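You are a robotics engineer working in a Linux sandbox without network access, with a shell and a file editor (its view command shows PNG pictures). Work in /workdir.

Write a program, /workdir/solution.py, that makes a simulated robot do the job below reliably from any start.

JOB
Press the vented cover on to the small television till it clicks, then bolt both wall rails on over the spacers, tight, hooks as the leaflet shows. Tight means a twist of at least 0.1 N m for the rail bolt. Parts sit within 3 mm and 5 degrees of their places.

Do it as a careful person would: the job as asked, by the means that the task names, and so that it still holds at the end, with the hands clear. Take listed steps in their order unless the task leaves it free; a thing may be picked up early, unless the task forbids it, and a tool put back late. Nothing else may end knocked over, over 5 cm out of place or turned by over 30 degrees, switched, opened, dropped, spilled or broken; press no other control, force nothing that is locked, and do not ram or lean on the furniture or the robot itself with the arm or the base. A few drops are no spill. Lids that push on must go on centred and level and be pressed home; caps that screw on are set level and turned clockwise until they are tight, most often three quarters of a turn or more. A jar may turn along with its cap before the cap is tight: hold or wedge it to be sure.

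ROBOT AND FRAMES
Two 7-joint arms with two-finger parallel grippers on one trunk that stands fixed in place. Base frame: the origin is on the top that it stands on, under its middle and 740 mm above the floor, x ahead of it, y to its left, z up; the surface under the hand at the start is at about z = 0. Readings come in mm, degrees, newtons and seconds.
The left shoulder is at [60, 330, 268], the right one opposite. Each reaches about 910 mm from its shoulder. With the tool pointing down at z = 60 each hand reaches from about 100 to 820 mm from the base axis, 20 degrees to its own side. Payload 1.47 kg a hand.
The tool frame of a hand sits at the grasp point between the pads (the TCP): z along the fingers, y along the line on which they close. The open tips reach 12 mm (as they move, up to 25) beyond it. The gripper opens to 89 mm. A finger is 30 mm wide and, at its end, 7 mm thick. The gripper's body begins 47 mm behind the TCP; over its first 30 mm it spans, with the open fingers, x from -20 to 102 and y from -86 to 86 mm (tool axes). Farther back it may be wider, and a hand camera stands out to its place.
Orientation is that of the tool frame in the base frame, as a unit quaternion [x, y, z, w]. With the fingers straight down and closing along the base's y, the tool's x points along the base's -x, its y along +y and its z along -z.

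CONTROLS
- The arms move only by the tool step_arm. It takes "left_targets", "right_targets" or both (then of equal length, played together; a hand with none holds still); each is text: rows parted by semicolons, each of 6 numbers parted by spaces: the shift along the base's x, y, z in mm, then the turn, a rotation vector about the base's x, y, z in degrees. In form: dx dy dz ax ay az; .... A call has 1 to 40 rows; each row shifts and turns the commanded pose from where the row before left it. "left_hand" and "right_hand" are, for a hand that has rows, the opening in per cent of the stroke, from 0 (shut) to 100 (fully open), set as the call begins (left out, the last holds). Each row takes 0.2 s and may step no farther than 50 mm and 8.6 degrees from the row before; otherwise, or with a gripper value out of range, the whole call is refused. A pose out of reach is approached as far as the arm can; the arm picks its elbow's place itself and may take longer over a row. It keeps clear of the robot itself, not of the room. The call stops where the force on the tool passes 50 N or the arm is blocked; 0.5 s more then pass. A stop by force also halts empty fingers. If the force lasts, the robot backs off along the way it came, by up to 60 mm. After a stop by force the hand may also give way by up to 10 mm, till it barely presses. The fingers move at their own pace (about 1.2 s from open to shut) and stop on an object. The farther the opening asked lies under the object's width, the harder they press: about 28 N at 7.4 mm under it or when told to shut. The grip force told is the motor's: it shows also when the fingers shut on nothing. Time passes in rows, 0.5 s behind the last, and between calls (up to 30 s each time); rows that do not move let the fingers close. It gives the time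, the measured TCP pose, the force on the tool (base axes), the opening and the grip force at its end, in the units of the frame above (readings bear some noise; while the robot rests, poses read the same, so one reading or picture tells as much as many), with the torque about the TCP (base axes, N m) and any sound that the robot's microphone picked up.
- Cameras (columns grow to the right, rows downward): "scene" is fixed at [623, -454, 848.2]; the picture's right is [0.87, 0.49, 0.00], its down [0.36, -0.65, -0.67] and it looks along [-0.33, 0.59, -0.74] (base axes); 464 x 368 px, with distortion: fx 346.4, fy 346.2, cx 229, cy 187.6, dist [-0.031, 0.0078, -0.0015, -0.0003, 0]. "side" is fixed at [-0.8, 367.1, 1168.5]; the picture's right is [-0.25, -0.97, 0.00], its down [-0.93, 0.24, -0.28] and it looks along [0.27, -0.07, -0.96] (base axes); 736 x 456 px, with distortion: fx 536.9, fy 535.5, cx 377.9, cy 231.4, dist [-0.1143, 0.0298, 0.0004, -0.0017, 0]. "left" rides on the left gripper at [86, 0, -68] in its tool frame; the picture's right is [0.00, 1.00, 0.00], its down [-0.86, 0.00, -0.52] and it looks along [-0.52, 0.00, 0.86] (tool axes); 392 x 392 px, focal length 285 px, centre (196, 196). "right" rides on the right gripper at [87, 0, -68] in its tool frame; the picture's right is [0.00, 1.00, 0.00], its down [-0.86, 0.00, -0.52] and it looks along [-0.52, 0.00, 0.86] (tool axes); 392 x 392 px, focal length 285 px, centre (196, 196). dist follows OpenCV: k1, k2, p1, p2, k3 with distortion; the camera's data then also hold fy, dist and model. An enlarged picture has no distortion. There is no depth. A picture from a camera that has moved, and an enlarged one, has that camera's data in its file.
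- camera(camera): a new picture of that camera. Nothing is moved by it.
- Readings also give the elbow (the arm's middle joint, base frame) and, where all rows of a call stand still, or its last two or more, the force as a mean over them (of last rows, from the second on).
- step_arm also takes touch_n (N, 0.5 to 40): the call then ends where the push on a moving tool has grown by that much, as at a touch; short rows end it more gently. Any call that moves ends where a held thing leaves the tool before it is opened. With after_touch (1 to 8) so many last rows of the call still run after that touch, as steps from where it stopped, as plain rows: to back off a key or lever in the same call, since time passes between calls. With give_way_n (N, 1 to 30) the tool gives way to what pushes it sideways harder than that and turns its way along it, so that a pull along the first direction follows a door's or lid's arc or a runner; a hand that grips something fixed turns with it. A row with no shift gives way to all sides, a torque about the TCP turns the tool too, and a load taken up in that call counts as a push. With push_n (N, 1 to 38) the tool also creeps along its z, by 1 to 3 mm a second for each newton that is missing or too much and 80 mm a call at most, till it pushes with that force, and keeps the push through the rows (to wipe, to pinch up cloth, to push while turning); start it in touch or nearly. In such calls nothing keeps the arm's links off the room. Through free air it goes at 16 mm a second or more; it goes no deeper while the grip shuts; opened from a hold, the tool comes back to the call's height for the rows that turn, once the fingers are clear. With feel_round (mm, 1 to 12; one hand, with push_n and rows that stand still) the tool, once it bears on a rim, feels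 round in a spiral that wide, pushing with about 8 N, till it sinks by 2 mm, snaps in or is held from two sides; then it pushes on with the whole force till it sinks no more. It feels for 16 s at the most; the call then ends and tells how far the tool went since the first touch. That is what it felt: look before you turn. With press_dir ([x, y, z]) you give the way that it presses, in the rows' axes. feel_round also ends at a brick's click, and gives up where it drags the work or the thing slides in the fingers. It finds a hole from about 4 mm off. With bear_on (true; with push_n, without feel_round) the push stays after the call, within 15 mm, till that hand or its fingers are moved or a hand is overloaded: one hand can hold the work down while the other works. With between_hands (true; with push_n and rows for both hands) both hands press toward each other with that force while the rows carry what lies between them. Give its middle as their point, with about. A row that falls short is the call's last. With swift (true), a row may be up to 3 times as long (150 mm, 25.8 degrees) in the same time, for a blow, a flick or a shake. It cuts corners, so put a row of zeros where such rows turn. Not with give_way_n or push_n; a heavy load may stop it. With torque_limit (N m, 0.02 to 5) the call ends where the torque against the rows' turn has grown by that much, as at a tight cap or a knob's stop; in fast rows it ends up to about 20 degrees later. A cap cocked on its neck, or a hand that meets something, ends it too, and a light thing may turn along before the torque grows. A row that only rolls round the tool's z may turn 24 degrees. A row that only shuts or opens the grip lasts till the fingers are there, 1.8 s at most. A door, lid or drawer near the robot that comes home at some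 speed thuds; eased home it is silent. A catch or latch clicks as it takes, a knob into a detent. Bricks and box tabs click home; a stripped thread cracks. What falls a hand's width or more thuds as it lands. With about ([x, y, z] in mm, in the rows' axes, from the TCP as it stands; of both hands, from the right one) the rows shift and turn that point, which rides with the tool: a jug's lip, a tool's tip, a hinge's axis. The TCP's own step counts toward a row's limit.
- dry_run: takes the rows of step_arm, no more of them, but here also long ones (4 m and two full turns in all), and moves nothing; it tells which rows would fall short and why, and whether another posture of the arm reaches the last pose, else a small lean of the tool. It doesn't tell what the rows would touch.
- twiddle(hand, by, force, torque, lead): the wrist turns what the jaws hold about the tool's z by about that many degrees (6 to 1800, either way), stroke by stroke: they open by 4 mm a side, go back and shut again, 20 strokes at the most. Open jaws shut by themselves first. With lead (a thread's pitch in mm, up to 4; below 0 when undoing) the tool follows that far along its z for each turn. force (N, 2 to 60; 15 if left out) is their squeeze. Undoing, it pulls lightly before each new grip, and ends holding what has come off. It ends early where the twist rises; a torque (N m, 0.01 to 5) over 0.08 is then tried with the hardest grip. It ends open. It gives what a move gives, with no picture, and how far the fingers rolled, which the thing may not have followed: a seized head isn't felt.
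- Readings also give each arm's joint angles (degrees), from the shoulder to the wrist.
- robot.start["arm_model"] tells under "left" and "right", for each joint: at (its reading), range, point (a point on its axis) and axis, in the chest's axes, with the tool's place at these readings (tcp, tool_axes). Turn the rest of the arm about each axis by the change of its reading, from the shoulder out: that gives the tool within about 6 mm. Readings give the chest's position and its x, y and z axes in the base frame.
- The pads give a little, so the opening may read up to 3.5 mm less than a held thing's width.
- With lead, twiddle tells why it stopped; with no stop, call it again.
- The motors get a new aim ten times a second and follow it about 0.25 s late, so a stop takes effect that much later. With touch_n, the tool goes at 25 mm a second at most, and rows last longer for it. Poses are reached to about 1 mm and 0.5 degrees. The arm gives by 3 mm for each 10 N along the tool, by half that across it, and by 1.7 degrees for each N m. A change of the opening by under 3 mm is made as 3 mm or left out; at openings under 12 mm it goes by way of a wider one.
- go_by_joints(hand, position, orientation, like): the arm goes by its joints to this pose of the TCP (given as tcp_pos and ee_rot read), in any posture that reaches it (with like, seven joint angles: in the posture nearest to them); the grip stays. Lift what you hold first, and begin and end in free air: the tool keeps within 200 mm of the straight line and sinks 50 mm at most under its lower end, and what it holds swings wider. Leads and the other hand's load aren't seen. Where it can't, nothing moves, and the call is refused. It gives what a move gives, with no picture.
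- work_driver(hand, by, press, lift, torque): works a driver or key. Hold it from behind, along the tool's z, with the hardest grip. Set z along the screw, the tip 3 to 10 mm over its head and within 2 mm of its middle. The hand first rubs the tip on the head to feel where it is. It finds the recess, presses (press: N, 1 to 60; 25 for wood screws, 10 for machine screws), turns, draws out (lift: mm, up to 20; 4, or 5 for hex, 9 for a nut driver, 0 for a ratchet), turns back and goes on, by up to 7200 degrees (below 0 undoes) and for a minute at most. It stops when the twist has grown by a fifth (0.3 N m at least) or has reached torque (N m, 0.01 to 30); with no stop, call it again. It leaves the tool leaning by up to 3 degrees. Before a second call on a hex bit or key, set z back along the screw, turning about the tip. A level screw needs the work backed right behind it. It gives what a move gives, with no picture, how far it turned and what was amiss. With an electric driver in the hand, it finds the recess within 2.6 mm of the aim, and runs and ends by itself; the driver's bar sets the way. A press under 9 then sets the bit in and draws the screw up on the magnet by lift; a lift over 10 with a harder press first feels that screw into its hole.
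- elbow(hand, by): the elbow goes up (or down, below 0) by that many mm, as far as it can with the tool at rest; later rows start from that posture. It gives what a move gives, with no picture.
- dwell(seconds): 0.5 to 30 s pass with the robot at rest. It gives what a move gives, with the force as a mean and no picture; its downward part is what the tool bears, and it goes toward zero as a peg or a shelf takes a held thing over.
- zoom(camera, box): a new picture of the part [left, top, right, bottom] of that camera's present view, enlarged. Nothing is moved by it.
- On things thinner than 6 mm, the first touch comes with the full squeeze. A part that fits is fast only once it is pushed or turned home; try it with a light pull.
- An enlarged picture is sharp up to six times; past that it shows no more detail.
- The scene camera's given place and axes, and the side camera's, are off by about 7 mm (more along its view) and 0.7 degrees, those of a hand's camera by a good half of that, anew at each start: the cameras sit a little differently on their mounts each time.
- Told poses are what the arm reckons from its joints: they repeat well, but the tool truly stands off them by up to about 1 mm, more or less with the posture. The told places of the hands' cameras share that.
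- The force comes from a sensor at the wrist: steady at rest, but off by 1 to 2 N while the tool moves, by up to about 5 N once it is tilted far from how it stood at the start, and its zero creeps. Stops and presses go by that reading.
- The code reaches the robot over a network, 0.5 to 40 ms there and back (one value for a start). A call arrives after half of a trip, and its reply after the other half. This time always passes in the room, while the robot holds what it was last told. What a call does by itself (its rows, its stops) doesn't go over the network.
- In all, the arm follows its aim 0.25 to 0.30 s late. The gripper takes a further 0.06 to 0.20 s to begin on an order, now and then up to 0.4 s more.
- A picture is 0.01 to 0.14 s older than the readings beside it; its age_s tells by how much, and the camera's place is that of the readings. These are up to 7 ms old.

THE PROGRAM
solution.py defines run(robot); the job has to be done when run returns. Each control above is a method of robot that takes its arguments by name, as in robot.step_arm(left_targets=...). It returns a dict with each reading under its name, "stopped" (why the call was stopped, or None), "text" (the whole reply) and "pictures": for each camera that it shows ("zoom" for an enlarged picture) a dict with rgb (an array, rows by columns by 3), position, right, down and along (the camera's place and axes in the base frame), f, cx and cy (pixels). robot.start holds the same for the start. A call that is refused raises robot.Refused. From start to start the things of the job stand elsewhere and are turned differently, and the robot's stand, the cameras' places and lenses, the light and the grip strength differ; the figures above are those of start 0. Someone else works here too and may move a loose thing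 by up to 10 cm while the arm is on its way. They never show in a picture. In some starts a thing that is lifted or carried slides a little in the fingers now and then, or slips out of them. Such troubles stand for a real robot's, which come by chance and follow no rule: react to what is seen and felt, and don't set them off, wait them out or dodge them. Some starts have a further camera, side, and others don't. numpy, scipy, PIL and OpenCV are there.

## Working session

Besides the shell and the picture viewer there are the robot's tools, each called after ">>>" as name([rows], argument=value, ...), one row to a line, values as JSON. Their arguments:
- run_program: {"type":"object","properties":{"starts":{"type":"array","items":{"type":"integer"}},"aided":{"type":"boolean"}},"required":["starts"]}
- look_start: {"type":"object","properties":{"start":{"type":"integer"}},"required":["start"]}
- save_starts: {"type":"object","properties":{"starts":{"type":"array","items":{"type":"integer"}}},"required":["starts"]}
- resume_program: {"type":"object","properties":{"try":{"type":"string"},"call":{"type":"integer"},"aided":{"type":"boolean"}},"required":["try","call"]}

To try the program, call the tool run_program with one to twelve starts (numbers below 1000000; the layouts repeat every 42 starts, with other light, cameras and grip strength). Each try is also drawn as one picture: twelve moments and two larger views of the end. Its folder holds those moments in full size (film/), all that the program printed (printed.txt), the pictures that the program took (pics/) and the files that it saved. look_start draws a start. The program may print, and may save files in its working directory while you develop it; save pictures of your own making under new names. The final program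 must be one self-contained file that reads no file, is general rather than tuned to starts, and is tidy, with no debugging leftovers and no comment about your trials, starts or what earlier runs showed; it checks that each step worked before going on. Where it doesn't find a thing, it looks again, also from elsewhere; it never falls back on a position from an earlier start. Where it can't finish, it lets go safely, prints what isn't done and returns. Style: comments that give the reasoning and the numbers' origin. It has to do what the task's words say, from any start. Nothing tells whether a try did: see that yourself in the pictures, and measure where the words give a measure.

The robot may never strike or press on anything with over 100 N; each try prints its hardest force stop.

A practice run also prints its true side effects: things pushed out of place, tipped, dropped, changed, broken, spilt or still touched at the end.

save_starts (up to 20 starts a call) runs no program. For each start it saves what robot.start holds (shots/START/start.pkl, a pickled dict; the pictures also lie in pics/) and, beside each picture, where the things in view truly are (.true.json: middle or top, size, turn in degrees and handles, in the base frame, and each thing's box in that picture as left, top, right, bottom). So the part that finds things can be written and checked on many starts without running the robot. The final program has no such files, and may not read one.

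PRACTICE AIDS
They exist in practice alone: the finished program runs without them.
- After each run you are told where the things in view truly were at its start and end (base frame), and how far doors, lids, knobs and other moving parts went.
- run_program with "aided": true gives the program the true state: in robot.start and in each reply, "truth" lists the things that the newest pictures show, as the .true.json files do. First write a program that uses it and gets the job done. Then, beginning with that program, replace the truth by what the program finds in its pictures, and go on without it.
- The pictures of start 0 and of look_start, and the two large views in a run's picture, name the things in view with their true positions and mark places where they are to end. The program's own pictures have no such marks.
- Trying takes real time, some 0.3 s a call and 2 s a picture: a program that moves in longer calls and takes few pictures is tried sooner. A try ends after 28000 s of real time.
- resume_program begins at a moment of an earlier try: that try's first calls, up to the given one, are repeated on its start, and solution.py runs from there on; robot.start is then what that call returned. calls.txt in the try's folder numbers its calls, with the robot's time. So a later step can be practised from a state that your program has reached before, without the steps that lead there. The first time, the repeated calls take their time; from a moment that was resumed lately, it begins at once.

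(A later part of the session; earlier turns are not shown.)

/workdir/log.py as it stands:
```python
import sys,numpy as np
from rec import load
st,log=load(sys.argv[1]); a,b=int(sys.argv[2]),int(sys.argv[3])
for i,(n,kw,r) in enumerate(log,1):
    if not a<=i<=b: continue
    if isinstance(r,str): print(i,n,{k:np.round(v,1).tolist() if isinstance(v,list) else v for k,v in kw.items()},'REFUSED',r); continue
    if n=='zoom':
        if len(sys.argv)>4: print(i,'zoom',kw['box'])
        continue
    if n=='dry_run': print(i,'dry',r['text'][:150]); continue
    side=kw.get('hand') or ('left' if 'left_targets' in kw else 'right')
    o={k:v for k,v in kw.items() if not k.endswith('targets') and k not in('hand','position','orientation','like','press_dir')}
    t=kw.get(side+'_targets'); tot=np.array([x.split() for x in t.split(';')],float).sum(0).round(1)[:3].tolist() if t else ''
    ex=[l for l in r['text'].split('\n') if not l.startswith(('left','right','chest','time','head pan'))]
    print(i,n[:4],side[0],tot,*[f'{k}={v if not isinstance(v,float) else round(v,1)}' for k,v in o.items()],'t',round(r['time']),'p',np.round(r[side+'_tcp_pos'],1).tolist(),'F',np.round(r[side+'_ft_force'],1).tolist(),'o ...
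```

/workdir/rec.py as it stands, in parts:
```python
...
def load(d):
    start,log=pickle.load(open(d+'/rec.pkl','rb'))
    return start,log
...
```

>>> run_program(starts=[118,124,125,126,127,128,129,130,131,132,133,134], aided=true)

```text
start 118: the program ran to its end; ended at 870 s after 795 calls; force stops 0; side effects: none; picture: runs/025_start118/film.png
truly, at the start (base frame, mm): rail spacer middle [391.0, 642.0, 7.0], turned 163.0 degrees; rail spacer middle [560.0, 369.0, 7.0], turned -94.0 degrees; rail spacer middle [443.0, 478.0, 7.0], turned 47.0 degrees; rail spacer middle [165.0, 240.0, 7.0], turned -138.0 degrees; short wall rail middle [296.0, -180.0, 13.0], turned -91.0 degrees; short wall rail middle [396.0, -417.0, 13.0], turned 89.0 degrees; vented cover middle [213.0, 469.0, 19.0], turned -163.0 degrees; rail bolt middle [115.0, -233.0, 13.0], turned -72.0 degrees; rail bolt middle [228.0, -359.0, 13.0], turned -162.0 degrees; rail bolt middle [152.0, -200.0, 13.0], turned 11.0 degrees; rail bolt middle [163.0, -239.0, 13.0], turned -54.0 degrees; electric cross screwdriver middle [549.0, -208.0, 159.0], turned -101.0 degrees; leaflet middle [631.0, 110.0, 133.0], turned -90.0 degrees; electric cross screwdriver shaft middle [549.0, -208.0, 55.0], turned to 0.0 degrees (shut 0.0, open 360.0); tool block middle [550.0, -208.0, 35.0], turned -101.0 degrees; small television middle [357.0, 110.0, 33.0], turned -90.0 degrees
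truly, at the end (base frame, mm): rail spacer middle [400.0, 59.0, 62.0], turned 73.0 degrees; rail spacer middle [300.0, 60.0, 62.0], turned -169.0 degrees; rail spacer middle [300.0, 160.0, 62.0], turned -14.0 degrees; rail spacer middle [103.0, 296.0, 7.0], turned -143.0 degrees; short wall rail middle [296.0, -180.0, 13.0], turned -91.0 degrees; short wall rail middle [396.0, -417.0, 13.0], turned 89.0 degrees; vented cover middle [350.0, 110.0, 56.0], turned -90.0 degrees; rail bolt middle [115.0, -233.0, 13.0], turned -72.0 degrees; rail bolt middle [228.0, -359.0, 13.0], turned -162.0 degrees; rail bolt middle [152.0, -200.0, 13.0], turned 11.0 degrees; rail bolt middle [163.0, -239.0, 13.0], turned -54.0 degrees
truly, parts that move: electric cross screwdriver shaft turns from 0 (shut) to 360 (open) degrees: 0 at the start, 0 to 0 on the way, 0 at the end; way bar (green end pushed in: it drives in; red: o slides from -5 (shut) to 5 (open) mm: 5 at the start, 5 to 5 on the way, 5 at the end
176 TROUBLE fit_spacer (3,) the spacer has been moved
266 TROUBLE fit_spacer (3,) no spacer is to be found
351 TROUBLE fit_spacer (3,) no spacer is to be found
434 TROUBLE fit_spacer (3,) no spacer is to be found
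519 TROUBLE fit_spacer (3,) no spacer is to be found
604 TROUBLE fit_spacer (3,) no spacer is to be found
689 TROUBLE fit_spacer (3,) no spacer is to be found
774 TROUBLE fit_spacer (3,) no spacer is to be found
Stopped, as no spacer is to be found. Not done: set spacer 4, lay the left rail, lay the right rail, put in bolt 1, put in bolt 2, put in bolt 3, put in bolt 4, tighten bolt 1, tighten bolt 2, tighten bolt 3, tighten bolt 4, put the driver back
calls 776 cpu 261

start 124: the program ran to its end; ended at 588 s after 447 calls; force stops 0; side effects: none; picture: runs/025_start124/film.png
truly, at the start (base frame, mm): rail spacer middle [411.0, 766.0, 7.0], turned 21.0 degrees; rail spacer middle [427.0, 726.0, 7.0], turned 69.0 degrees; rail spacer middle [358.0, 567.0, 7.0], turned -127.0 degrees; rail spacer middle [377.0, 664.0, 7.0], turned -151.0 degrees; short wall rail middle [231.0, -81.0, 13.0], turned 86.0 degrees; short wall rail middle [299.0, -147.0, 13.0], turned 87.0 degrees; vented cover middle [208.0, 577.0, 19.0], turned 160.0 degrees; rail bolt middle [456.0, -52.0, 13.0], turned 165.0 degrees; rail bolt middle [425.0, -230.0, 13.0], turned 37.0 degrees; rail bolt middle [403.0, -291.0, 13.0], turned -127.0 degrees; rail bolt middle [99.0, -93.0, 13.0], turned 167.0 degrees; electric cross screwdriver middle [553.0, -132.0, 159.0], turned -130.0 degrees; way bar (green end pushed in: it drives in; red: o middle [550.0, -129.0, 108.0], slid to 5.0 (shut -5.0, open 5.0); leaflet middle [630.0, 197.0, 133.0], turned -89.0 degrees; tool block middle [554.0, -133.0, 35.0], turned -130.0 degrees; cross screwdriver middle [497.0, 625.0, 15.0], turned -76.0 degrees
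truly, at the end (base frame, mm): rail spacer middle [301.0, 159.0, 62.0], turned -24.0 degrees; rail spacer middle [401.0, 159.0, 62.0], turned -6.0 degrees; rail spacer middle [401.0, 260.0, 62.0], turned -172.0 degrees; rail spacer middle [301.0, 260.0, 62.0], turned 133.0 degrees; short wall rail middle [351.0, 159.0, 82.0], turned -90.0 degrees; short wall rail middle [351.0, 260.0, 82.0], turned -90.0 degrees; vented cover middle [350.0, 210.0, 56.0], turned -90.0 degrees; rail bolt middle [300.0, 260.0, 62.0], turned -180.0 degrees; rail bolt middle [400.0, 160.0, 62.0], turned -26.0 degrees; rail bolt middle [300.0, 160.0, 62.0], turned 179.0 degrees; rail bolt middle [400.0, 260.0, 62.0], turned 140.0 degrees
truly, parts that move: way bar (green end pushed in: it drives in; red: o slides from -5 (shut) to 5 (open) mm: 5 at the start, 5 to 5 on the way, 5 at the end; electric cross screwdriver shaft turns from 0 (shut) to 360 (open) degrees: 0 at the start, -7667.5 to 0 on the way, -7667.5 at the end
Done: the cover is on and both rails are bolted tight.
calls 410 cpu 42

start 125: the program ran to its end; ended at 589 s after 453 calls; force stops 0; side effects: none; picture: runs/025_start125/film.png
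truly, at the start (base frame, mm): rail spacer middle [358.0, 692.0, 7.0], turned -80.0 degrees; rail spacer middle [372.0, 606.0, 7.0], turned -169.0 degrees; rail spacer middle [418.0, 511.0, 7.0], turned -159.0 degrees; rail spacer middle [177.0, 437.0, 7.0], turned 82.0 degrees; short wall rail middle [91.0, -193.0, 13.0], turned 52.0 degrees; short wall rail middle [348.0, -120.0, 13.0], turned 79.0 degrees; vented cover middle [208.0, 641.0, 19.0], turned 52.0 degrees; rail bolt middle [125.0, 19.0, 13.0], turned 17.0 degrees; rail bolt middle [457.0, -193.0, 13.0], turned 45.0 degrees; rail bolt middle [355.0, -50.0, 13.0], turned 150.0 degrees; rail bolt middle [377.0, -348.0, 13.0], turned -93.0 degrees; electric cross screwdriver middle [515.0, -97.0, 159.0], turned -87.0 degrees; way bar (green end pushed in: it drives in; red: o middle [510.0, -97.0, 108.0], slid to 5.0 (shut -5.0, open 5.0); tool block middle [516.0, -97.0, 35.0], turned -87.0 degrees; leaflet middle [631.0, 210.0, 133.0], turned -90.0 degrees; small television middle [357.0, 210.0, 33.0], turned -90.0 degrees
truly, at the end (base frame, mm): rail spacer middle [300.0, 160.0, 62.0], turned 145.0 degrees; rail spacer middle [400.0, 159.0, 62.0], turned 71.0 degrees; short wall rail middle [351.0, 160.0, 82.0], turned -90.0 degrees; short wall rail middle [350.0, 260.0, 82.0], turned -90.0 degrees; vented cover middle [350.0, 210.0, 56.0], turned -90.0 degrees; rail bolt middle [400.0, 260.0, 62.0], turned -13.0 degrees; rail bolt middle [400.0, 160.0, 62.0], turned 85.0 degrees; rail bolt middle [300.0, 260.0, 62.0], turned 147.0 degrees; rail bolt middle [300.0, 160.0, 62.0], turned -123.0 degrees
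truly, parts that move: way bar (green end pushed in: it drives in; red: o slides from -5 (shut) to 5 (open) mm: 5 at the start, 5 to 5 on the way, 5 at the end; electric cross screwdriver shaft turns from 0 (shut) to 360 (open) degrees: -0 at the start, -7759.9 to -0 on the way, -7759.9 at the end
Done: the cover is on and both rails are bolted tight.
calls 416 cpu 42

start 126: the program ran to its end; ended at 314 s after 275 calls; force stops 0; side effects: none; picture: runs/025_start126/film.png
truly, at the start (base frame, mm): rail spacer middle [448.0, 501.0, 7.0], turned 147.0 degrees; rail spacer middle [109.0, 399.0, 7.0], turned 117.0 degrees; rail spacer middle [419.0, 715.0, 7.0], turned -97.0 degrees; rail spacer middle [370.0, 727.0, 7.0], turned -1.0 degrees; short wall rail middle [330.0, -80.0, 13.0], turned -88.0 degrees; short wall rail middle [283.0, -153.0, 13.0], turned -102.0 degrees; vented cover middle [309.0, 559.0, 19.0], turned 99.0 degrees; rail bolt middle [227.0, -310.0, 13.0], turned 180.0 degrees; rail bolt middle [169.0, 4.0, 13.0], turned 62.0 degrees; rail bolt middle [477.0, -190.0, 13.0], turned 119.0 degrees; rail bolt middle [152.0, -133.0, 13.0], turned 131.0 degrees; electric cross screwdriver middle [620.0, -105.0, 159.0], turned -119.0 degrees; way bar (green end pushed in: it drives in; red: o middle [616.0, -103.0, 108.0], slid to 5.0 (shut -5.0, open 5.0); leaflet middle [631.0, 210.0, 133.0], turned -90.0 degrees; tool block middle [621.0, -105.0, 35.0], turned -119.0 degrees; small television middle [357.0, 210.0, 33.0], turned -90.0 degrees
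truly, at the end (base frame, mm): rail spacer middle [301.0, 260.0, 62.0], turned 102.0 degrees; rail spacer middle [109.0, 399.0, 7.0], turned 117.0 degrees; rail spacer middle [300.0, 159.0, 62.0], turned 173.0 degrees; rail spacer middle [401.0, 159.0, 62.0], turned -75.0 degrees; short wall rail middle [330.0, -80.0, 13.0], turned -88.0 degrees; short wall rail middle [283.0, -153.0, 13.0], turned -102.0 degrees; vented cover middle [350.0, 210.0, 56.0], turned -90.0 degrees; rail bolt middle [227.0, -310.0, 13.0], turned 180.0 degrees; rail bolt middle [169.0, 4.0, 13.0], turned 62.0 degrees; rail bolt middle [477.0, -190.0, 13.0], turned 119.0 degrees; rail bolt middle [152.0, -133.0, 13.0], turned 131.0 degrees
truly, parts that move: way bar (green end pushed in: it drives in; red: o slides from -5 (shut) to 5 (open) mm: 5 at the start, 5 to 5 on the way, 5 at the end
207 TROUBLE fit_spacer (3,) the hand has no room at the spacer
213 TROUBLE fit_spacer (3,) the hand has no room at the spacer
220 TROUBLE fit_spacer (3,) the hand has no room at the spacer
227 TROUBLE fit_spacer (3,) the hand has no room at the spacer
233 TROUBLE fit_spacer (3,) the hand has no room at the spacer
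240 TROUBLE fit_spacer (3,) the hand has no room at the spacer
247 TROUBLE fit_spacer (3,) the hand has no room at the spacer
253 TROUBLE fit_spacer (3,) the hand has no room at the spacer
Stopped, as the hand has no room at the spacer. Not done: set spacer 4, lay the left rail, lay the right rail, put in bolt 1, put in bolt 2, put in bolt 3, put in bolt 4, tighten bolt 1, tighten bolt 2, tighten bolt 3, tighten bolt 4, put the driver back
calls 256 cpu 54

start 127: the program ran to its end; ended at 557 s after 422 calls; force stops 0; side effects: none; picture: runs/025_start127/film.png
truly, at the start (base frame, mm): rail spacer middle [365.0, 669.0, 7.0], turned 159.0 degrees; rail spacer middle [539.0, 448.0, 7.0], turned 27.0 degrees; rail spacer middle [485.0, 637.0, 7.0], turned 161.0 degrees; rail spacer middle [127.0, 443.0, 7.0], turned -172.0 degrees; short wall rail middle [210.0, -85.0, 13.0], turned -88.0 degrees; short wall rail middle [318.0, -145.0, 13.0], turned 92.0 degrees; vented cover middle [206.0, 605.0, 19.0], turned -70.0 degrees; rail bolt middle [107.0, 67.0, 13.0], turned -137.0 degrees; rail bolt middle [86.0, -123.0, 13.0], turned -90.0 degrees; rail bolt middle [105.0, 14.0, 13.0], turned -166.0 degrees; rail bolt middle [135.0, -222.0, 13.0], turned -115.0 degrees; electric cross screwdriver middle [525.0, -151.0, 159.0], turned -112.0 degrees; cross screwdriver middle [535.0, 579.0, 15.0], turned -86.0 degrees; small television middle [357.0, 210.0, 33.0], turned -90.0 degrees; way bar (green end pushed in: it drives in; red: o middle [520.0, -149.0, 108.0], slid to 5.0 (shut -5.0, open 5.0); leaflet middle [631.0, 210.0, 133.0], turned -90.0 degrees
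truly, at the end (base frame, mm): rail spacer middle [400.0, 161.0, 62.0], turned 97.0 degrees; rail spacer middle [300.0, 261.0, 62.0], turned -74.0 degrees; rail spacer middle [299.0, 161.0, 62.0], turned 67.0 degrees; rail spacer middle [401.0, 261.0, 62.0], turned 159.0 degrees; short wall rail middle [350.0, 160.0, 82.0], turned -90.0 degrees; short wall rail middle [351.0, 260.0, 82.0], turned -90.0 degrees; vented cover middle [350.0, 210.0, 56.0], turned -90.0 degrees; rail bolt middle [300.0, 261.0, 62.0], turned 120.0 degrees; rail bolt middle [400.0, 160.0, 62.0], turned -113.0 degrees; rail bolt middle [400.0, 260.0, 62.0], turned 143.0 degrees
truly, parts that move: way bar (green end pushed in: it drives in; red: o slides from -5 (shut) to 5 (open) mm: 5 at the start, 5 to 5 on the way, 5 at the end; electric cross screwdriver shaft turns from 0 (shut) to 360 (open) degrees: 0 at the start, -7724.3 to 0 on the way, -7724.3 at the end
Done: the cover is on and both rails are bolted tight.
calls 385 cpu 40

start 128: the program ran to its end; ended at 656 s after 486 calls; force stops 0; side effects: none; picture: runs/025_start128/film.png
truly, at the start (base frame, mm): rail spacer middle [406.0, 657.0, 7.0], turned 47.0 degrees; rail spacer middle [353.0, 520.0, 7.0], turned -51.0 degrees; rail spacer middle [403.0, 579.0, 7.0], turned -54.0 degrees; rail spacer middle [440.0, 556.0, 7.0], turned -172.0 degrees; short wall rail middle [315.0, -86.0, 13.0], turned -88.0 degrees; short wall rail middle [327.0, -164.0, 13.0], turned 90.0 degrees; vented cover middle [198.0, 562.0, 19.0], turned 117.0 degrees; rail bolt middle [378.0, -326.0, 13.0], turned 105.0 degrees; rail bolt middle [328.0, -291.0, 13.0], turned 96.0 degrees; rail bolt middle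 [335.0, -323.0, 13.0], turned -32.0 degrees; rail bolt middle [141.0, -68.0, 13.0], turned 54.0 degrees; electric cross screwdriver middle [507.0, -171.0, 159.0], turned -106.0 degrees; way bar (green end pushed in: it drives in; red: o middle [503.0, -170.0, 108.0], slid to 5.0 (shut -5.0, open 5.0); electric cross screwdriver shaft middle [508.0, -171.0, 55.0], turned to 0.0 degrees (shut 0.0, open 360.0); tool block middle [508.0, -171.0, 35.0], turned -106.0 degrees; leaflet middle [631.0, 210.0, 133.0], turned -90.0 degrees
truly, at the end (base frame, mm): rail spacer middle [301.0, 160.0, 62.0], turned -28.0 degrees; rail spacer middle [401.0, 260.0, 62.0], turned -112.0 degrees; rail spacer middle [301.0, 260.0, 62.0], turned -99.0 degrees; rail spacer middle [400.0, 161.0, 62.0], turned 128.0 degrees; short wall rail middle [351.0, 260.0, 82.0], turned -90.0 degrees; short wall rail middle [351.0, 160.0, 82.0], turned -90.0 degrees; vented cover middle [350.0, 210.0, 56.0], turned -90.0 degrees; rail bolt middle [300.0, 160.0, 62.0], turned -176.0 degrees; rail bolt middle [400.0, 260.0, 62.0], turned 77.0 degrees; rail bolt middle [400.0, 160.0, 62.0], turned -62.0 degrees; rail bolt middle [300.0, 260.0, 62.0], turned -35.0 degrees
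truly, parts that move: way bar (green end pushed in: it drives in; red: o slides from -5 (shut) to 5 (open) mm: 5 at the start, 5 to 5 on the way, 5 at the end; electric cross screwdriver shaft turns from 0 (shut) to 360 (open) degrees: 0 at the start, -8451.6 to 0 on the way, -8451.6 at the end
319 TROUBLE fit_bolt (2,) the bolt cannot be brought to its place
321 TROUBLE fit_bolt (2,) the bolt cannot be brought to its place
321 TROUBLE fit_bolt (2,) the bolt cannot be brought to its place
329 TROUBLE fit_bolt (2,) the bolt is not where it was
Done: the cover is on and both rails are bolted tight.
calls 442 cpu 45

start 129: the program ran to its end; ended at 717 s after 549 calls; force stops 0; side effects: none; picture: runs/025_start129/film.png
truly, at the start (base frame, mm): rail spacer middle [438.0, 248.0, 7.0], turned 95.0 degrees; rail spacer middle [330.0, 202.0, 7.0], turned 22.0 degrees; rail spacer middle [379.0, 316.0, 7.0], turned 42.0 degrees; short wall rail middle [316.0, -484.0, 13.0], turned -87.0 degrees; short wall rail middle [357.0, -546.0, 13.0], turned 86.0 degrees; vented cover middle [192.0, 155.0, 19.0], turned 18.0 degrees; rail bolt middle [165.0, -531.0, 13.0], turned -178.0 degrees; rail bolt middle [447.0, -442.0, 13.0], turned -117.0 degrees; rail bolt middle [410.0, -601.0, 13.0], turned -112.0 degrees; rail bolt middle [460.0, -608.0, 13.0], turned -19.0 degrees; leaflet middle [631.0, -190.0, 133.0], turned -90.0 degrees; small television middle [357.0, -190.0, 33.0], turned -90.0 degrees; cross screwdriver middle [523.0, 169.0, 15.0], turned -105.0 degrees; electric cross screwdriver middle [527.0, -541.0, 159.0], turned -100.0 degrees; way bar (green end pushed in: it drives in; red: o middle [523.0, -540.0, 108.0], slid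 to 5.0 (shut -5.0, open 5.0); electric cross screwdriver shaft middle [528.0, -541.0, 55.0], turned to 0.0 degrees (shut 0.0, open 360.0)
truly, at the end (base frame, mm): rail spacer middle [399.0, -241.0, 62.0], turned 73.0 degrees; rail spacer middle [400.0, -140.0, 62.0], turned 82.0 degrees; rail spacer middle [300.0, -140.0, 62.0], turned -78.0 degrees; short wall rail middle [348.0, -239.0, 82.0], turned -90.0 degrees; short wall rail middle [350.0, -140.0, 82.0], turned -90.0 degrees; vented cover middle [350.0, -190.0, 56.0], turned -90.0 degrees; rail bolt middle [400.0, -240.0, 62.0], turned -50.0 degrees; rail bolt middle [300.0, -240.0, 62.0], turned -145.0 degrees; coin middle [170.0, 592.0, 209.0], turned -90.0 degrees; coin middle [120.0, 602.0, 209.0], turned -90.0 degrees
truly, parts that move: way bar (green end pushed in: it drives in; red: o slides from -5 (shut) to 5 (open) mm: 5 at the start, 5 to 5 on the way, 5 at the end; electric cross screwdriver shaft turns from 0 (shut) to 360 (open) degrees: 0 at the start, -7551.4 to 0 on the way, -7551.4 at the end
228 TROUBLE fit_rail (2, 3) the rail slipped out of the fingers
326 TROUBLE fit_bolt (0,) the bolt does not go into its hole
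328 TROUBLE fit_bolt (0,) the bolt cannot be brought to its place
328 TROUBLE fit_bolt (0,) the bolt cannot be brought to its place
337 TROUBLE fit_bolt (0,) the bolt is not where it was
Done: the cover is on and both rails are bolted tight.
calls 503 cpu 72

start 130: the program ran to its end; ended at 593 s after 452 calls; force stops 0; side effects: none; picture: runs/025_start130/film.png
truly, at the start (base frame, mm): rail spacer middle [379.0, 564.0, 7.0], turned -138.0 degrees; rail spacer middle [374.0, 701.0, 7.0], turned -26.0 degrees; rail spacer middle [426.0, 675.0, 7.0], turned -62.0 degrees; rail spacer middle [335.0, 486.0, 7.0], turned -32.0 degrees; short wall rail middle [264.0, -61.0, 13.0], turned -90.0 degrees; short wall rail middle [349.0, -154.0, 13.0], turned 94.0 degrees; vented cover middle [201.0, 567.0, 19.0], turned -178.0 degrees; rail bolt middle [503.0, -295.0, 13.0], turned 141.0 degrees; rail bolt middle [95.0, -72.0, 13.0], turned -61.0 degrees; rail bolt middle [93.0, -201.0, 13.0], turned -75.0 degrees; rail bolt middle [538.0, -251.0, 13.0], turned -28.0 degrees; electric cross screwdriver middle [564.0, -123.0, 159.0], turned -104.0 degrees; way bar (green end pushed in: it drives in; red: o middle [560.0, -121.0, 108.0], slid to 5.0 (shut -5.0, open 5.0); electric cross screwdriver shaft middle [565.0, -123.0, 55.0], turned to 0.0 degrees (shut 0.0, open 360.0); tool block middle [565.0, -123.0, 35.0], turned -104.0 degrees; cross screwdriver middle [522.0, 593.0, 15.0], turned -65.0 degrees
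truly, at the end (base frame, mm): rail spacer middle [301.0, 260.0, 62.0], turned 117.0 degrees; rail spacer middle [401.0, 161.0, 62.0], turned -130.0 degrees; rail spacer middle [300.0, 160.0, 62.0], turned -167.0 degrees; rail spacer middle [400.0, 261.0, 62.0], turned -47.0 degrees; short wall rail middle [351.0, 160.0, 82.0], turned -90.0 degrees; short wall rail middle [351.0, 260.0, 82.0], turned -90.0 degrees; vented cover middle [350.0, 210.0, 56.0], turned -90.0 degrees; rail bolt middle [400.0, 260.0, 62.0], turned -66.0 degrees; rail bolt middle [300.0, 260.0, 62.0], turned 135.0 degrees
truly, parts that move: way bar (green end pushed in: it drives in; red: o slides from -5 (shut) to 5 (open) mm: 5 at the start, 5 to 5 on the way, 5 at the end; electric cross screwdriver shaft turns from 0 (shut) to 360 (open) degrees: 0 at the start, -7663.7 to 0 on the way, -7663.7 at the end
Done: the cover is on and both rails are bolted tight.
calls 415 cpu 47

start 131: the program ran to its end; ended at 627 s after 464 calls; force stops 0; side effects: none; picture: runs/025_start131/film.png
truly, at the start (base frame, mm): rail spacer middle [387.0, 661.0, 7.0], turned -140.0 degrees; rail spacer middle [472.0, 513.0, 7.0], turned 98.0 degrees; rail spacer middle [328.0, 728.0, 7.0], turned -126.0 degrees; rail spacer middle [406.0, 504.0, 7.0], turned -6.0 degrees; short wall rail middle [63.0, -154.0, 13.0], turned 9.0 degrees; short wall rail middle [146.0, 83.0, 13.0], turned 15.0 degrees; vented cover middle [266.0, 601.0, 19.0], turned -99.0 degrees; rail bolt middle [366.0, -271.0, 13.0], turned -158.0 degrees; electric cross screwdriver middle [429.0, -122.0, 159.0], turned -63.0 degrees; coin middle [120.0, 1002.0, 209.0], turned -90.0 degrees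; coin middle [170.0, 992.0, 209.0], turned -90.0 degrees; leaflet middle [631.0, 210.0, 133.0], turned -90.0 degrees; small television middle [357.0, 210.0, 33.0], turned -90.0 degrees; job card middle [-20.0, 1032.0, 208.0], turned 0.0 degrees; tool block middle [430.0, -121.0, 35.0], turned -63.0 degrees
truly, at the end (base frame, mm): rail spacer middle [401.0, 260.0, 62.0], turned 126.0 degrees; rail spacer middle [400.0, 160.0, 62.0], turned 39.0 degrees; rail spacer middle [300.0, 160.0, 62.0], turned 129.0 degrees; rail spacer middle [300.0, 260.0, 62.0], turned -66.0 degrees; short wall rail middle [351.0, 160.0, 82.0], turned -90.0 degrees; short wall rail middle [350.0, 260.0, 82.0], turned -90.0 degrees; vented cover middle [350.0, 210.0, 56.0], turned -90.0 degrees; rail bolt middle [300.0, 160.0, 62.0], turned -145.0 degrees
truly, parts that move: way bar (green end pushed in: it drives in; red: o slides from -5 (shut) to 5 (open) mm: 5 at the start, 5 to 5 on the way, 5 at the end; electric cross screwdriver shaft turns from 0 (shut) to 360 (open) degrees: 0 at the start, -7636.3 to 0 on the way, -7636.3 at the end
147 TROUBLE fit_spacer (1,) the spacer has been moved
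Done: the cover is on and both rails are bolted tight.
calls 426 cpu 56

start 132: the program ran to its end; ended at 293 s after 265 calls; force stops 0; side effects: none; picture: runs/025_start132/film.png
truly, at the start (base frame, mm): rail spacer middle [342.0, 402.0, 7.0], turned -116.0 degrees; rail spacer middle [433.0, 428.0, 7.0], turned 116.0 degrees; rail spacer middle [196.0, 388.0, 7.0], turned 175.0 degrees; rail spacer middle [127.0, 269.0, 7.0], turned -129.0 degrees; short wall rail middle [302.0, -189.0, 13.0], turned -92.0 degrees; short wall rail middle [432.0, -412.0, 13.0], turned -71.0 degrees; vented cover middle [274.0, 550.0, 19.0], turned -62.0 degrees; rail bolt middle [209.0, -399.0, 13.0], turned 138.0 degrees; rail bolt middle [364.0, -243.0, 13.0], turned -122.0 degrees; rail bolt middle [397.0, -285.0, 13.0], turned -10.0 degrees; rail bolt middle [129.0, -49.0, 13.0], turned -146.0 degrees; electric cross screwdriver middle [538.0, -242.0, 159.0], turned -65.0 degrees; leaflet middle [631.0, 110.0, 133.0], turned -90.0 degrees; way bar (green end pushed in: it drives in; red: o middle [534.0, -244.0, 108.0], slid to 5.0 (shut -5.0, open 5.0); small television middle [357.0, 110.0, 33.0], turned -90.0 degrees; tool block middle [539.0, -242.0, 35.0], turned -65.0 degrees
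truly, at the end (base frame, mm): rail spacer middle [400.0, 59.0, 62.0], turned 169.0 degrees; rail spacer middle [299.0, 60.0, 62.0], turned 92.0 degrees; rail spacer middle [301.0, 159.0, 62.0], turned 115.0 degrees; rail spacer middle [127.0, 269.0, 7.0], turned -129.0 degrees; short wall rail middle [302.0, -189.0, 13.0], turned -92.0 degrees; short wall rail middle [432.0, -412.0, 13.0], turned -71.0 degrees; vented cover middle [350.0, 110.0, 56.0], turned -90.0 degrees; rail bolt middle [209.0, -399.0, 13.0], turned 138.0 degrees; rail bolt middle [364.0, -243.0, 13.0], turned -122.0 degrees; rail bolt middle [397.0, -285.0, 13.0], turned -10.0 degrees; rail bolt middle [129.0, -49.0, 13.0], turned -146.0 degrees
truly, parts that move: way bar (green end pushed in: it drives in; red: o slides from -5 (shut) to 5 (open) mm: 5 at the start, 5 to 5 on the way, 5 at the end
74 TROUBLE fit_cover () the cover slipped out of the fingers
198 TROUBLE fit_spacer (3,) the hand has no room at the spacer
204 TROUBLE fit_spacer (3,) the hand has no room at the spacer
210 TROUBLE fit_spacer (3,) the hand has no room at the spacer
216 TROUBLE fit_spacer (3,) the hand has no room at the spacer
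222 TROUBLE fit_spacer (3,) the hand has no room at the spacer
228 TROUBLE fit_spacer (3,) the hand has no room at the spacer
234 TROUBLE fit_spacer (3,) the hand has no room at the spacer
240 TROUBLE fit_spacer (3,) the hand has no room at the spacer
Stopped, as the hand has no room at the spacer. Not done: set spacer 4, lay the left rail, lay the right rail, put in bolt 1, put in bolt 2, put in bolt 3, put in bolt 4, tighten bolt 1, tighten bolt 2, tighten bolt 3, tighten bolt 4, put the driver back
calls 245 cpu 44

start 133: the program ran to its end; ended at 411 s after 400 calls; force stops 0; side effects: none; picture: runs/025_start133/film.png
truly, at the start (base frame, mm): rail spacer middle [308.0, 701.0, 7.0], turned -52.0 degrees; rail spacer middle [390.0, 476.0, 7.0], turned -38.0 degrees; rail spacer middle [400.0, 595.0, 7.0], turned -77.0 degrees; rail spacer middle [458.0, 568.0, 7.0], turned -77.0 degrees; short wall rail middle [306.0, -89.0, 13.0], turned -91.0 degrees; short wall rail middle [332.0, -154.0, 13.0], turned 98.0 degrees; vented cover middle [177.0, 546.0, 19.0], turned 83.0 degrees; rail bolt middle [527.0, -238.0, 13.0], turned -45.0 degrees; rail bolt middle [162.0, -106.0, 13.0], turned -130.0 degrees; rail bolt middle [322.0, -304.0, 13.0], turned -133.0 degrees; electric cross screwdriver middle [522.0, -132.0, 159.0], turned -60.0 degrees; way bar (green end pushed in: it drives in; red: o middle [518.0, -134.0, 108.0], slid to 5.0 (shut -5.0, open 5.0); small television middle [357.0, 210.0, 33.0], turned -90.0 degrees; electric cross screwdriver shaft middle [523.0, -131.0, 55.0], turned to 0.0 degrees (shut 0.0, open 360.0); tool block middle [523.0, -131.0, 35.0], turned -60.0 degrees; leaflet middle [631.0, 210.0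, 133.0], turned -90.0 degrees
truly, at the end (base frame, mm): rail spacer middle [300.0, 160.0, 62.0], turned 158.0 degrees; rail spacer middle [400.0, 260.0, 62.0], turned -68.0 degrees; rail spacer middle [299.0, 261.0, 62.0], turned -141.0 degrees; short wall rail middle [350.0, 260.0, 82.0], turned -90.0 degrees; short wall rail middle [350.0, 160.0, 82.0], turned -90.0 degrees; vented cover middle [350.0, 210.0, 56.0], turned -90.0 degrees; rail bolt middle [57.0, -49.0, 13.0], turned -158.0 degrees; rail bolt middle [300.0, 160.0, 67.0], turned 45.0 degrees; rail bolt middle [299.0, 260.0, 67.0], turned 168.0 degrees; rail bolt middle [400.0, 160.0, 67.0], turned -136.0 degrees
truly, parts that move: way bar (green end pushed in: it drives in; red: o slides from -5 (shut) to 5 (open) mm: 5 at the start, 5 to 5 on the way, 5 at the end; electric cross screwdriver shaft turns from 0 (shut) to 360 (open) degrees: 0 at the start, 0 to 0 on the way, 0 at the end
327 TROUBLE fit_bolt (3,) no hand can take a bolt
332 TROUBLE fit_bolt (3,) no hand can take a bolt
337 TROUBLE fit_bolt (3,) no hand can take a bolt
342 TROUBLE fit_bolt (3,) no hand can take a bolt
347 TROUBLE fit_bolt (3,) no hand can take a bolt
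352 TROUBLE fit_bolt (3,) no hand can take a bolt
357 TROUBLE fit_bolt (3,) no hand can take a bolt
362 TROUBLE fit_bolt (3,) no hand can take a bolt
Stopped, as no hand can take a bolt. Not done: put in bolt 4, tighten bolt 1, tighten bolt 2, tighten bolt 3, tighten bolt 4, put the driver back
calls 365 cpu 53

start 134: the program ran to its end; ended at 615 s after 465 calls; force stops 0; side effects: none; picture: runs/025_start134/film.png
truly, at the start (base frame, mm): rail spacer middle [525.0, 398.0, 7.0], turned -119.0 degrees; rail spacer middle [469.0, 482.0, 7.0], turned -14.0 degrees; rail spacer middle [342.0, 379.0, 7.0], turned 114.0 degrees; rail spacer middle [372.0, 527.0, 7.0], turned 147.0 degrees; short wall rail middle [266.0, -215.0, 13.0], turned -103.0 degrees; short wall rail middle [415.0, -399.0, 13.0], turned 71.0 degrees; vented cover middle [164.0, 545.0, 19.0], turned -167.0 degrees; rail bolt middle [411.0, -176.0, 13.0], turned -26.0 degrees; rail bolt middle [419.0, -239.0, 13.0], turned 161.0 degrees; rail bolt middle [438.0, -313.0, 13.0], turned -4.0 degrees; rail bolt middle [117.0, -155.0, 13.0], turned 49.0 degrees; electric cross screwdriver middle [528.0, -199.0, 159.0], turned -119.0 degrees; way bar (green end pushed in: it drives in; red: o middle [524.0, -197.0, 108.0], slid to 5.0 (shut -5.0, open 5.0); leaflet middle [627.0, 123.0, 133.0], turned -89.0 degrees; small television middle [357.0, 110.0, 33.0], turned -90.0 degrees; electric cross screwdriver shaft middle [528.0, -199.0, 55.0], turned to 0.0 degrees (shut 0.0, open 360.0)
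truly, at the end (base frame, mm): rail spacer middle [401.0, 60.0, 62.0], turned -60.0 degrees; rail spacer middle [401.0, 159.0, 62.0], turned 69.0 degrees; rail spacer middle [300.0, 159.0, 62.0], turned 72.0 degrees; short wall rail middle [350.0, 159.0, 82.0], turned -90.0 degrees; short wall rail middle [350.0, 60.0, 82.0], turned -90.0 degrees; vented cover middle [350.0, 110.0, 56.0], turned -90.0 degrees; rail bolt middle [300.0, 160.0, 62.0], turned -51.0 degrees; rail bolt middle [400.0, 60.0, 62.0], turned 98.0 degrees; rail bolt middle [300.0, 60.0, 62.0], turned -80.0 degrees; rail bolt middle [400.0, 160.0, 62.0], turned -56.0 degrees
truly, parts that move: way bar (green end pushed in: it drives in; red: o slides from -5 (shut) to 5 (open) mm: 5 at the start, 5 to 5 on the way, 5 at the end; electric cross screwdriver shaft turns from 0 (shut) to 360 (open) degrees: 0 at the start, -7850.8 to 0 on the way, -7850.8 at the end
349 TROUBLE fit_bolt (3,) no hand can take a bolt
Done: the cover is on and both rails are bolted tight.
calls 427 cpu 49
```

```bash
cd /workdir
python3 summ.py runs/025_* | sed -E 's/\| [0-9]+!fit_(spacer|bolt) \(3,\) (no spacer is to be found|the hand has no room at the spacer|no hand can take a bolt) //g' | cut -c1-900
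```

```text
025_start118 calls 774 | 82 hand cover 1 [ 0. -0.1 -0.9] 3.1 0.54 | 85 hand cover 1 [ 0. -0. -0.9] 3.1 0.58 | 88 cover touch 2.9 | 176!fit_spacer (3,) the spacer has been moved | 774!fit_spacer (3,) no spacer is to be found
025_start124 calls 406 | 245 rail error (array([ 0.5, -0.9]), 0.53) | 330 bolt touch 2.3 [0.2 0.1] | 371 peek driver off(tool) [ 2. -0.1 0.1] tilt 0 0.0 yaw 0 | 380 peek driver off(tool) [ 2.2 -0.1 -0.7] tilt 0 0.2 yaw 0
025_start125 calls 412 | 76 hand cover 1 [ 0. -0.1 0.5] 0.3 0.44 | 104 peek spacer off(tool) [-2. 0.7 -0. ] tilt 0 0.0 yaw | 133 peek spacer off(tool) [-2.2 0.6 -0. ] tilt 0 0.3 yaw | 135 peek spacer off(tool) [-2.4 0.4 0.2] tilt 0 0.1 yaw | 162 peek spacer off(tool) [-2.1 1.1 -0. ] tilt 0 0.3 yaw | 334 bolt touch 2.3 [0.2 0.2] | 352 peek bolt off(tool) [-2.2 0.4 0. ] tilt 1 0.0 yaw | 357 peek bolt off(tool) [-2.1 -0.2 0.5] tilt 1 0.3 yaw | 360 bolt touch 2.3 [ 1.1 -0.4] | 374 hand driver 0 [1.7 0. 0. ] 0.0 1.0
025_start126 calls 253 | 117 hand cover 1 [0. 0. 1.4] 0.6 0.48 | 122 cover touch 2.1 | 253!fit_spacer (3,) the hand has no room at the spacer
025_start127 calls 381 | 73 hand cover 1 [0. 0.3 1. ] 0.1 0.47 | 76 hand cover 1 [0. 0.3 1. ] 0.4 0.45 | 154 spacer felt -0.2 | 302 hand bolt 1 [ 0. -0. 0.1] -10.3 0.98 | 302 peek bolt off(tool) [ 2.2 -0.1 -1.8] tilt 10 10.3 yaw | 328 bolt touch 2.2 [-0.5 1.3] | 378 hand driver 1 [ 0. 0. -3.7] 0.0 1.0
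025_start128 calls 438 | 74 hand cover 1 [0. 0.4 1.8] 0.5 0.45 | 77 hand cover 1 [0. 0.3 1.9] 0.6 0.41 | 238 rail error (array([ 1.4, -1. ]), 0.25) | 277 bolt touch 2.3 [-0.4 0. ] | 319!fit_bolt (2,) the bolt cannot be brought to its place | 321!fit_bolt (2,) the bolt cannot be brought to its place | 321!fit_bolt (2,) the bolt cannot be brought to its place | 329!fit_bolt (2,) the bolt is not where it was | 355 bolt touch 2.2 [ 0.5 -0.3]
025_start129 calls 500 | 114 hand cover 1 [ 0. -0.2 -3.3] 0.1 0.59 | 114 peek cover off(tool) [ 0.9 -0.2 3.5] tilt 0 0.2 yaw 0 | 213 spacer felt -0.0 | 228!fit_rail (2, 3) the rail slipped out of the fingers | 318 hand bolt 1 [0. 0.1 6.5] -0.5 0.98 | 325 bolt touch 2 8.4 | 326 bolt felt 8.4 | 326!fit_bolt (0,) the bolt does not go into its hole | 328!fit_bolt (0,) the bolt cannot be brought to its place | 328!fit_bolt (0,) the bolt cannot be brought to its place | 337!fit_bolt (0,) the bolt is not where it was | 393 bolt touch 2 -0.4 | 488 hand driver 1 [ 0. 0. -2.1] 0.0 1.0 | 493 drive 0.0 0.8 [-1. 0.3] [-0.03 -0.03 0.1 ] ['heard: click', 'stopped: the twist has grown'] | 497 hand driver 1 [ 0. -0. -2.5] 0.0 1.0
025_start130 calls 411 | 87 hand cover 1 [0. 0.2 2. ] 0.5 0.49 | 90 hand cover 1 [-0. 0.2 2.2] 0.6 0.47 | 142 spacer felt -0.3 | 267 bolt touch 2.1 [-0.4 0.3] | 326 bolt touch 2 -0.2 | 354 bolt touch 2.1 [-0. 0.7]
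025_start131 calls 421 | 102 hand cover 1 [-0. -0.1 1.2] 0.5 0.44 | 105 hand cover 1 [0. 0. 1.3] 0.6 0.48 | 147!fit_spacer (1,) the spacer has been moved | 390 drive 0.0 3.0 [-2.5 0.6] [-0.05 -0.05 0.08] ['heard: click', 'stopped: the twist has grown']
025_start132 calls 240 | 74!fit_cover () the cover slipped out of the fingers | 104 cover touch 2.8 | 134 spacer felt -0.3 | 191 spacer felt -0.4 | 240!fit_spacer (3,) the hand has no room at the spacer
025_start133 calls 362 | 74 hand cover 1 [-0. -0.1 1.2] -1.2 0.47 | 77 hand cover 1 [-0. 0. -5.2] -0.2 0.6 | 83 cover touch 2.8 | 157 spacer felt 0.0 | 263 bolt touch 2.2 [-0. -1.] | 292 bolt touch 2.7 [ 0.7 -0.6] | 317 bolt felt 0.7 | 362!fit_bolt (3,) no hand can take a bolt
025_start134 calls 423 | 87 cover touch 2.8 | 219 rail error (array([0.8, 0.9]), -0.31) | 287 bolt touch 2.2 [-0. -0.1] | 312 bolt touch 2.2 [0.6 0. ] | 340 bolt touch 2.4 [ 0.6 -0.4] | 401 drive 0.0 3.1 [-0.5 2. ] [0.05 0. 0.09] ['heard: click', 'stopped: the twist has grown'] | 420 peek driver off(tool) [1.3 0.1 2.9] tilt 1 0.1 yaw 0
```

```bash
cd /workdir && python3 - <<'E'
from rec import *
from scipy.spatial.transform import Rotation
for d,a in (('126',195),('132',185)):
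    st,log=load('runs/025_start'+d); rd=dict(st)
    for i,(n,kw,r) in enumerate(log,1):
        if isinstance(r,str): continue
        rd.update(r)
        if n=='dry_run' and i>a:
            R=Rotation.from_quat(rd['left_ee_rot']).as_matrix()
            print(d,i,rd['left_tcp_pos'],'z',R[:,2].round(2),'x',R[:,0].round(2),rd['left_joint angles'],len(kw['left_targets'].split(';')),r['text'][:420].replace('\n',' / '))
E
```

```text
126 207 [132.4, 439.6, 113.1] z [-0.25 -0.43 -0.87] x [ 0.43  0.75 -0.5 ] [-99.4, -42.8, 43.8, 164.8, 22.2, 82.2, -21.4] 6 left hand would fall short: row 4, 5, 6 (row 4: the arm would meet the robot's body; short by 6.0 mm and 0.0 degrees; no clear posture reaches the last pose from here)
126 213 [109.6, 464.8, 103.9] z [-0.   -0.64 -0.76] x [-0.    0.76 -0.64] [-73.3, -16.4, -6.9, 158.4, 5.0, 77.5, 8.1] 6 left hand would fall short: row 5, 6 (row 5: the arm would meet the robot's body; short by 12.0 mm and 0.0 degrees; no clear posture reaches the last pose from here)
126 220 [150.9, 423.5, 113.0] z [-0.43 -0.25 -0.86] x [ 0.75  0.44 -0.5 ] [4.5, -44.7, -45.3, 164.8, -26.3, 84.6, 18.1] 7 left hand would fall short: row 4, 5, 6, 7 (row 4: the arm would meet the robot's body; short by 8.0 mm and 0.0 degrees; no clear posture reaches the last pose from here)
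126 227 [133.3, 440.8, 113.1] z [-0.25 -0.43 -0.87] x [ 0.43  0.75 -0.5 ] [-96.8, -40.9, 40.8, 164.7, 20.5, 81.2, -19.6] 6 left hand would fall short: row 5, 6 (row 5: the arm would meet the robot's body; short by 15.0 mm and 0.0 degrees; no clear posture reaches the last pose from here)
126 233 [110.0, 465.2, 103.9] z [-0.   -0.65 -0.76] x [-0.    0.76 -0.65] [-73.4, -16.1, -6.7, 158.2, 5.1, 77.6, 8.0] 7 left hand would fall short: row 6, 7 (row 6: the arm would meet the robot's body; short by 13.0 mm and 0.0 degrees; no clear posture reaches the last pose from here)
126 240 [151.1, 422.7, 112.8] z [-0.43 -0.25 -0.87] x [ 0.75  0.43 -0.5 ] [4.7, -44.8, -45.5, 164.9, -26.4, 84.6, 17.8] 7 left hand would fall short: row 4, 5, 6, 7 (row 4: the arm would meet the robot's body; short by 8.0 mm and 0.0 degrees; no clear posture reaches the last pose from here)
126 247 [133.5, 440.0, 112.4] z [-0.25 -0.44 -0.86] x [ 0.43  0.75 -0.5 ] [-96.9, -40.6, 41.3, 164.6, 20.5, 81.2, -19.3] 6 left hand would fall short: row 5, 6 (row 5: the arm would meet the robot's body; short by 15.0 mm and 0.0 degrees; no clear posture reaches the last pose from here)
126 253 [109.4, 465.3, 104.1] z [-0.   -0.64 -0.76] x [-0.    0.76 -0.64] [-72.9, -16.4, -7.4, 158.4, 4.9, 77.5, 8.2] 7 left hand would fall short: row 6, 7 (row 6: the arm would meet the robot's body; short by 13.0 mm and 0.0 degrees; no clear posture reaches the last pose from here)
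132 198 [149.7, 226.6, 112.6] z [-0.25  0.44 -0.86] x [ 0.43 -0.75 -0.5 ] [79.0, -34.2, -26.6, 164.6, -14.5, 78.2, 7.6] 6 left hand would fall short: row 5, 6 (row 5: the arm would meet the robot's body; short by 8.0 mm and 0.0 degrees; no clear posture reaches the last pose from here)
132 204 [127.7, 201.8, 103.3] z [ 0.    0.64 -0.76] x [ 0.   -0.76 -0.64] [69.2, -17.0, 7.3, 159.1, -7.5, 76.9, -10.4] 7 left hand would fall short: row 6, 7 (row 6: the arm would meet the robot's body; short by 13.0 mm and 0.0 degrees; no clear posture reaches the last pose from here)
132 210 [150.9, 226.9, 112.4] z [-0.25  0.43 -0.87] x [ 0.43 -0.75 -0.5 ] [80.8, -34.9, -28.5, 164.7, -15.7, 78.4, 8.5] 6 left hand would fall short: row 5, 6 (row 5: the arm would meet the robot's body; short by 7.0 mm and 0.0 degrees; no clear posture reaches the last pose from here)
132 216 [127.4, 202.7, 103.4] z [ 0.    0.64 -0.77] x [ 0.   -0.77 -0.64] [68.8, -17.4, 7.6, 159.3, -7.3, 76.9, -10.5] 7 left hand would fall short: row 6, 7 (row 6: the arm would meet the robot's body; short by 13.0 mm and 0.0 degrees; no clear posture reaches the last pose from here)
132 222 [151.6, 227.2, 113.0] z [-0.25  0.43 -0.86] x [ 0.43 -0.75 -0.5 ] [80.6, -34.8, -28.7, 164.5, -15.6, 78.5, 8.3] 7 left hand would fall short: row 6, 7 (row 6: the arm would meet the robot's body; short by 10.0 mm and 0.0 degrees; no clear posture reaches the last pose from here)
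132 228 [127.6, 203.6, 103.6] z [ 0.    0.64 -0.76] x [ 0.   -0.76 -0.64] [69.5, -17.5, 7.0, 159.5, -7.5, 77.0, -10.3] 7 left hand would fall short: row 5, 6, 7 (row 5: the arm would meet the robot's body; short by 3.0 mm and 0.0 degrees; no clear posture reaches the last pose from here)
132 234 [151.7, 227.7, 113.2] z [-0.25  0.43 -0.87] x [ 0.43 -0.75 -0.5 ] [81.3, -35.2, -29.2, 164.5, -16.1, 78.8, 8.9] 6 left hand would fall short: row 5, 6 (row 5: the arm would meet the robot's body; short by 8.0 mm and 0.0 degrees; no clear posture reaches the last pose from here)
132 240 [127.4, 202.5, 104.0] z [ 0.    0.64 -0.77] x [-0.   -0.77 -0.64] [69.7, -17.4, 6.9, 159.3, -7.5, 77.1, -10.5] 7 left hand would fall short: row 6, 7 (row 6: the arm would meet the robot's body; short by 13.0 mm and 0.0 degrees; no clear posture reaches the last pose from here)
```

```bash
cd /workdir && cat src/x_dry.py; python3 -c "
import pickle,numpy as np
s=pickle.load(open('shots/0/start.pkl','rb')); m=s['arm_model']['left']
for k in m: print(k,np.round(m[k],2).tolist())
"; python3 rec.py runs/025_start118 5 0.7 "[167,168,171,172,173,174,175,176,178,179,180,181,182,183,184,185,186]"; python3 log.py runs/025_start118 166 186 | cut -c1-150
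```

```text
def run(robot):
    import pickle, re
    J = Job(robot); J.room.tv = level(350, 210); J.room.surveyed = True
    out = []
    for arm in J.arms:
      arm.other.park(); sg = np.sign(arm.base[1])
      arm.set_opening(26)
      for y in (50, 100, 140):
        for yaw, pitch in ((180, 0), (90 * -sg, 0), (90 * sg, 0), (180, 30), (0, -30), (-135 * sg, 30), (-135 * sg, 0)):
          target = [200., y * sg, 130]
          q, cost = arm.postures(np.array([target]), down(yaw, pitch)[None])
          if not np.isfinite(cost[0]): continue
          try: arm.travel(q[0])
          except Trouble as t: continue
          for z in (42, 110):
            rows = f"0 0 {z-130} 0 0 0;" + ";".join(["-5 0 0 0 0 0"] * 39)
            r = robot.dry_run(**{arm.side + "_targets": rows})
            out.append((arm.side, target, yaw, pitch, 26, z, arm.q, dict(text=r['text'])))
    pickle.dump((robot.start, out), open('dry.pkl', 'wb'))
at [-45.16, -21.97, 12.13, 124.9, 4.66, 76.75, 145.05]
range [[-175.0, 175.0], [-116.0, 118.0], [-175.0, 175.0], [-3.0, 181.0], [-175.0, 175.0], [-95.0, 178.0], [-175.0, 175.0]]
point [[60.0, 330.0, 0.0], [60.0, 330.0, 0.0], [-17.3, 252.3, 271.8], [24.1, 278.2, 291.0], [315.4, 474.3, 287.1], [315.4, 474.3, 287.1], [377.6, 517.7, 190.0]]
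axis [[0.0, 0.0, -1.0], [-0.71, 0.71, 0.0], [0.26, 0.27, -0.93], [-0.56, 0.83, 0.08], [-0.8, -0.56, 0.23], [-0.57, 0.82, -0.0], [0.0, 0.0, 1.0]]
7
166 step l [0.0, 0.0, 40.0] t 202 p [299.9, 160.0, 125.8] F [-0.1, 0.6, 0.0] o 26.0
168 go_b l  t 206 p [210.5, 253.7, 113.1] F [-0.1, 0.4, -0.2] o 26.0
171 dry every row is in reach
172 step l [-27.5, -9.0, -52.0] left_hand=31.5 t 208 p [182.6, 245.2, 61.8] F [-0.1, 0.5, 0.0] o 28.8
174 step l [14.5, 3.9, 26.0] t 209 p [197.1, 248.6, 87.0] F [0.0, 0.7, 0.0] o 28.8
175 step l [13.0, 5.1, 26.0] t 210 p [209.8, 254.2, 113.3] F [-0.1, 0.5, -0.1] o 28.8
177 step l [0.0, 0.0, 8.0] t 213 p [210.0, 253.8, 120.9] F [-0.1, 0.6, -0.1] o 28.8
178 step l [0.0, 0.0, 21.7] t 214 p [210.1, 254.0, 143.0] F [-0.1, 0.6, -0.2] o 28.8
179 go_b l  t 216 p [236.3, 381.0, 293.3] F [0.0, 0.5, 0.0] o 28.8
180 go_b l  t 217 p [140.7, 422.6, 436.7] F [-0.1, 0.5, -0.1] o 28.8
181 step l [0.0, 0.0, 0.0] left_hand=100.0 t 219 p [140.8, 422.6, 436.5] F [-0.1, 0.6, 0.0] o 88.5
186 go_b l  t 222 p [287.5, 432.2, 441.9] F [0.0, 0.7, 0.0] o 88.5Traceback (most recent call last):
  File "<string>", line 4, in <module>
    for k in m: print(k,np.round(m[k],2).tolist())
                        ~~~~~~~~^^^^^^^^
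    return _wrapfunc(a, 'round', decimals=decimals, out=out)
    return _wrapit(obj, method, *args, **kwds)
    result = getattr(arr, method)(*args, **kwds)
numpy._core._exceptions._UFuncOutputCastingError: Cannot cast ufunc 'multiply' output from dtype('float64') to dtype('bool') with casting rule 'same_kind'
```

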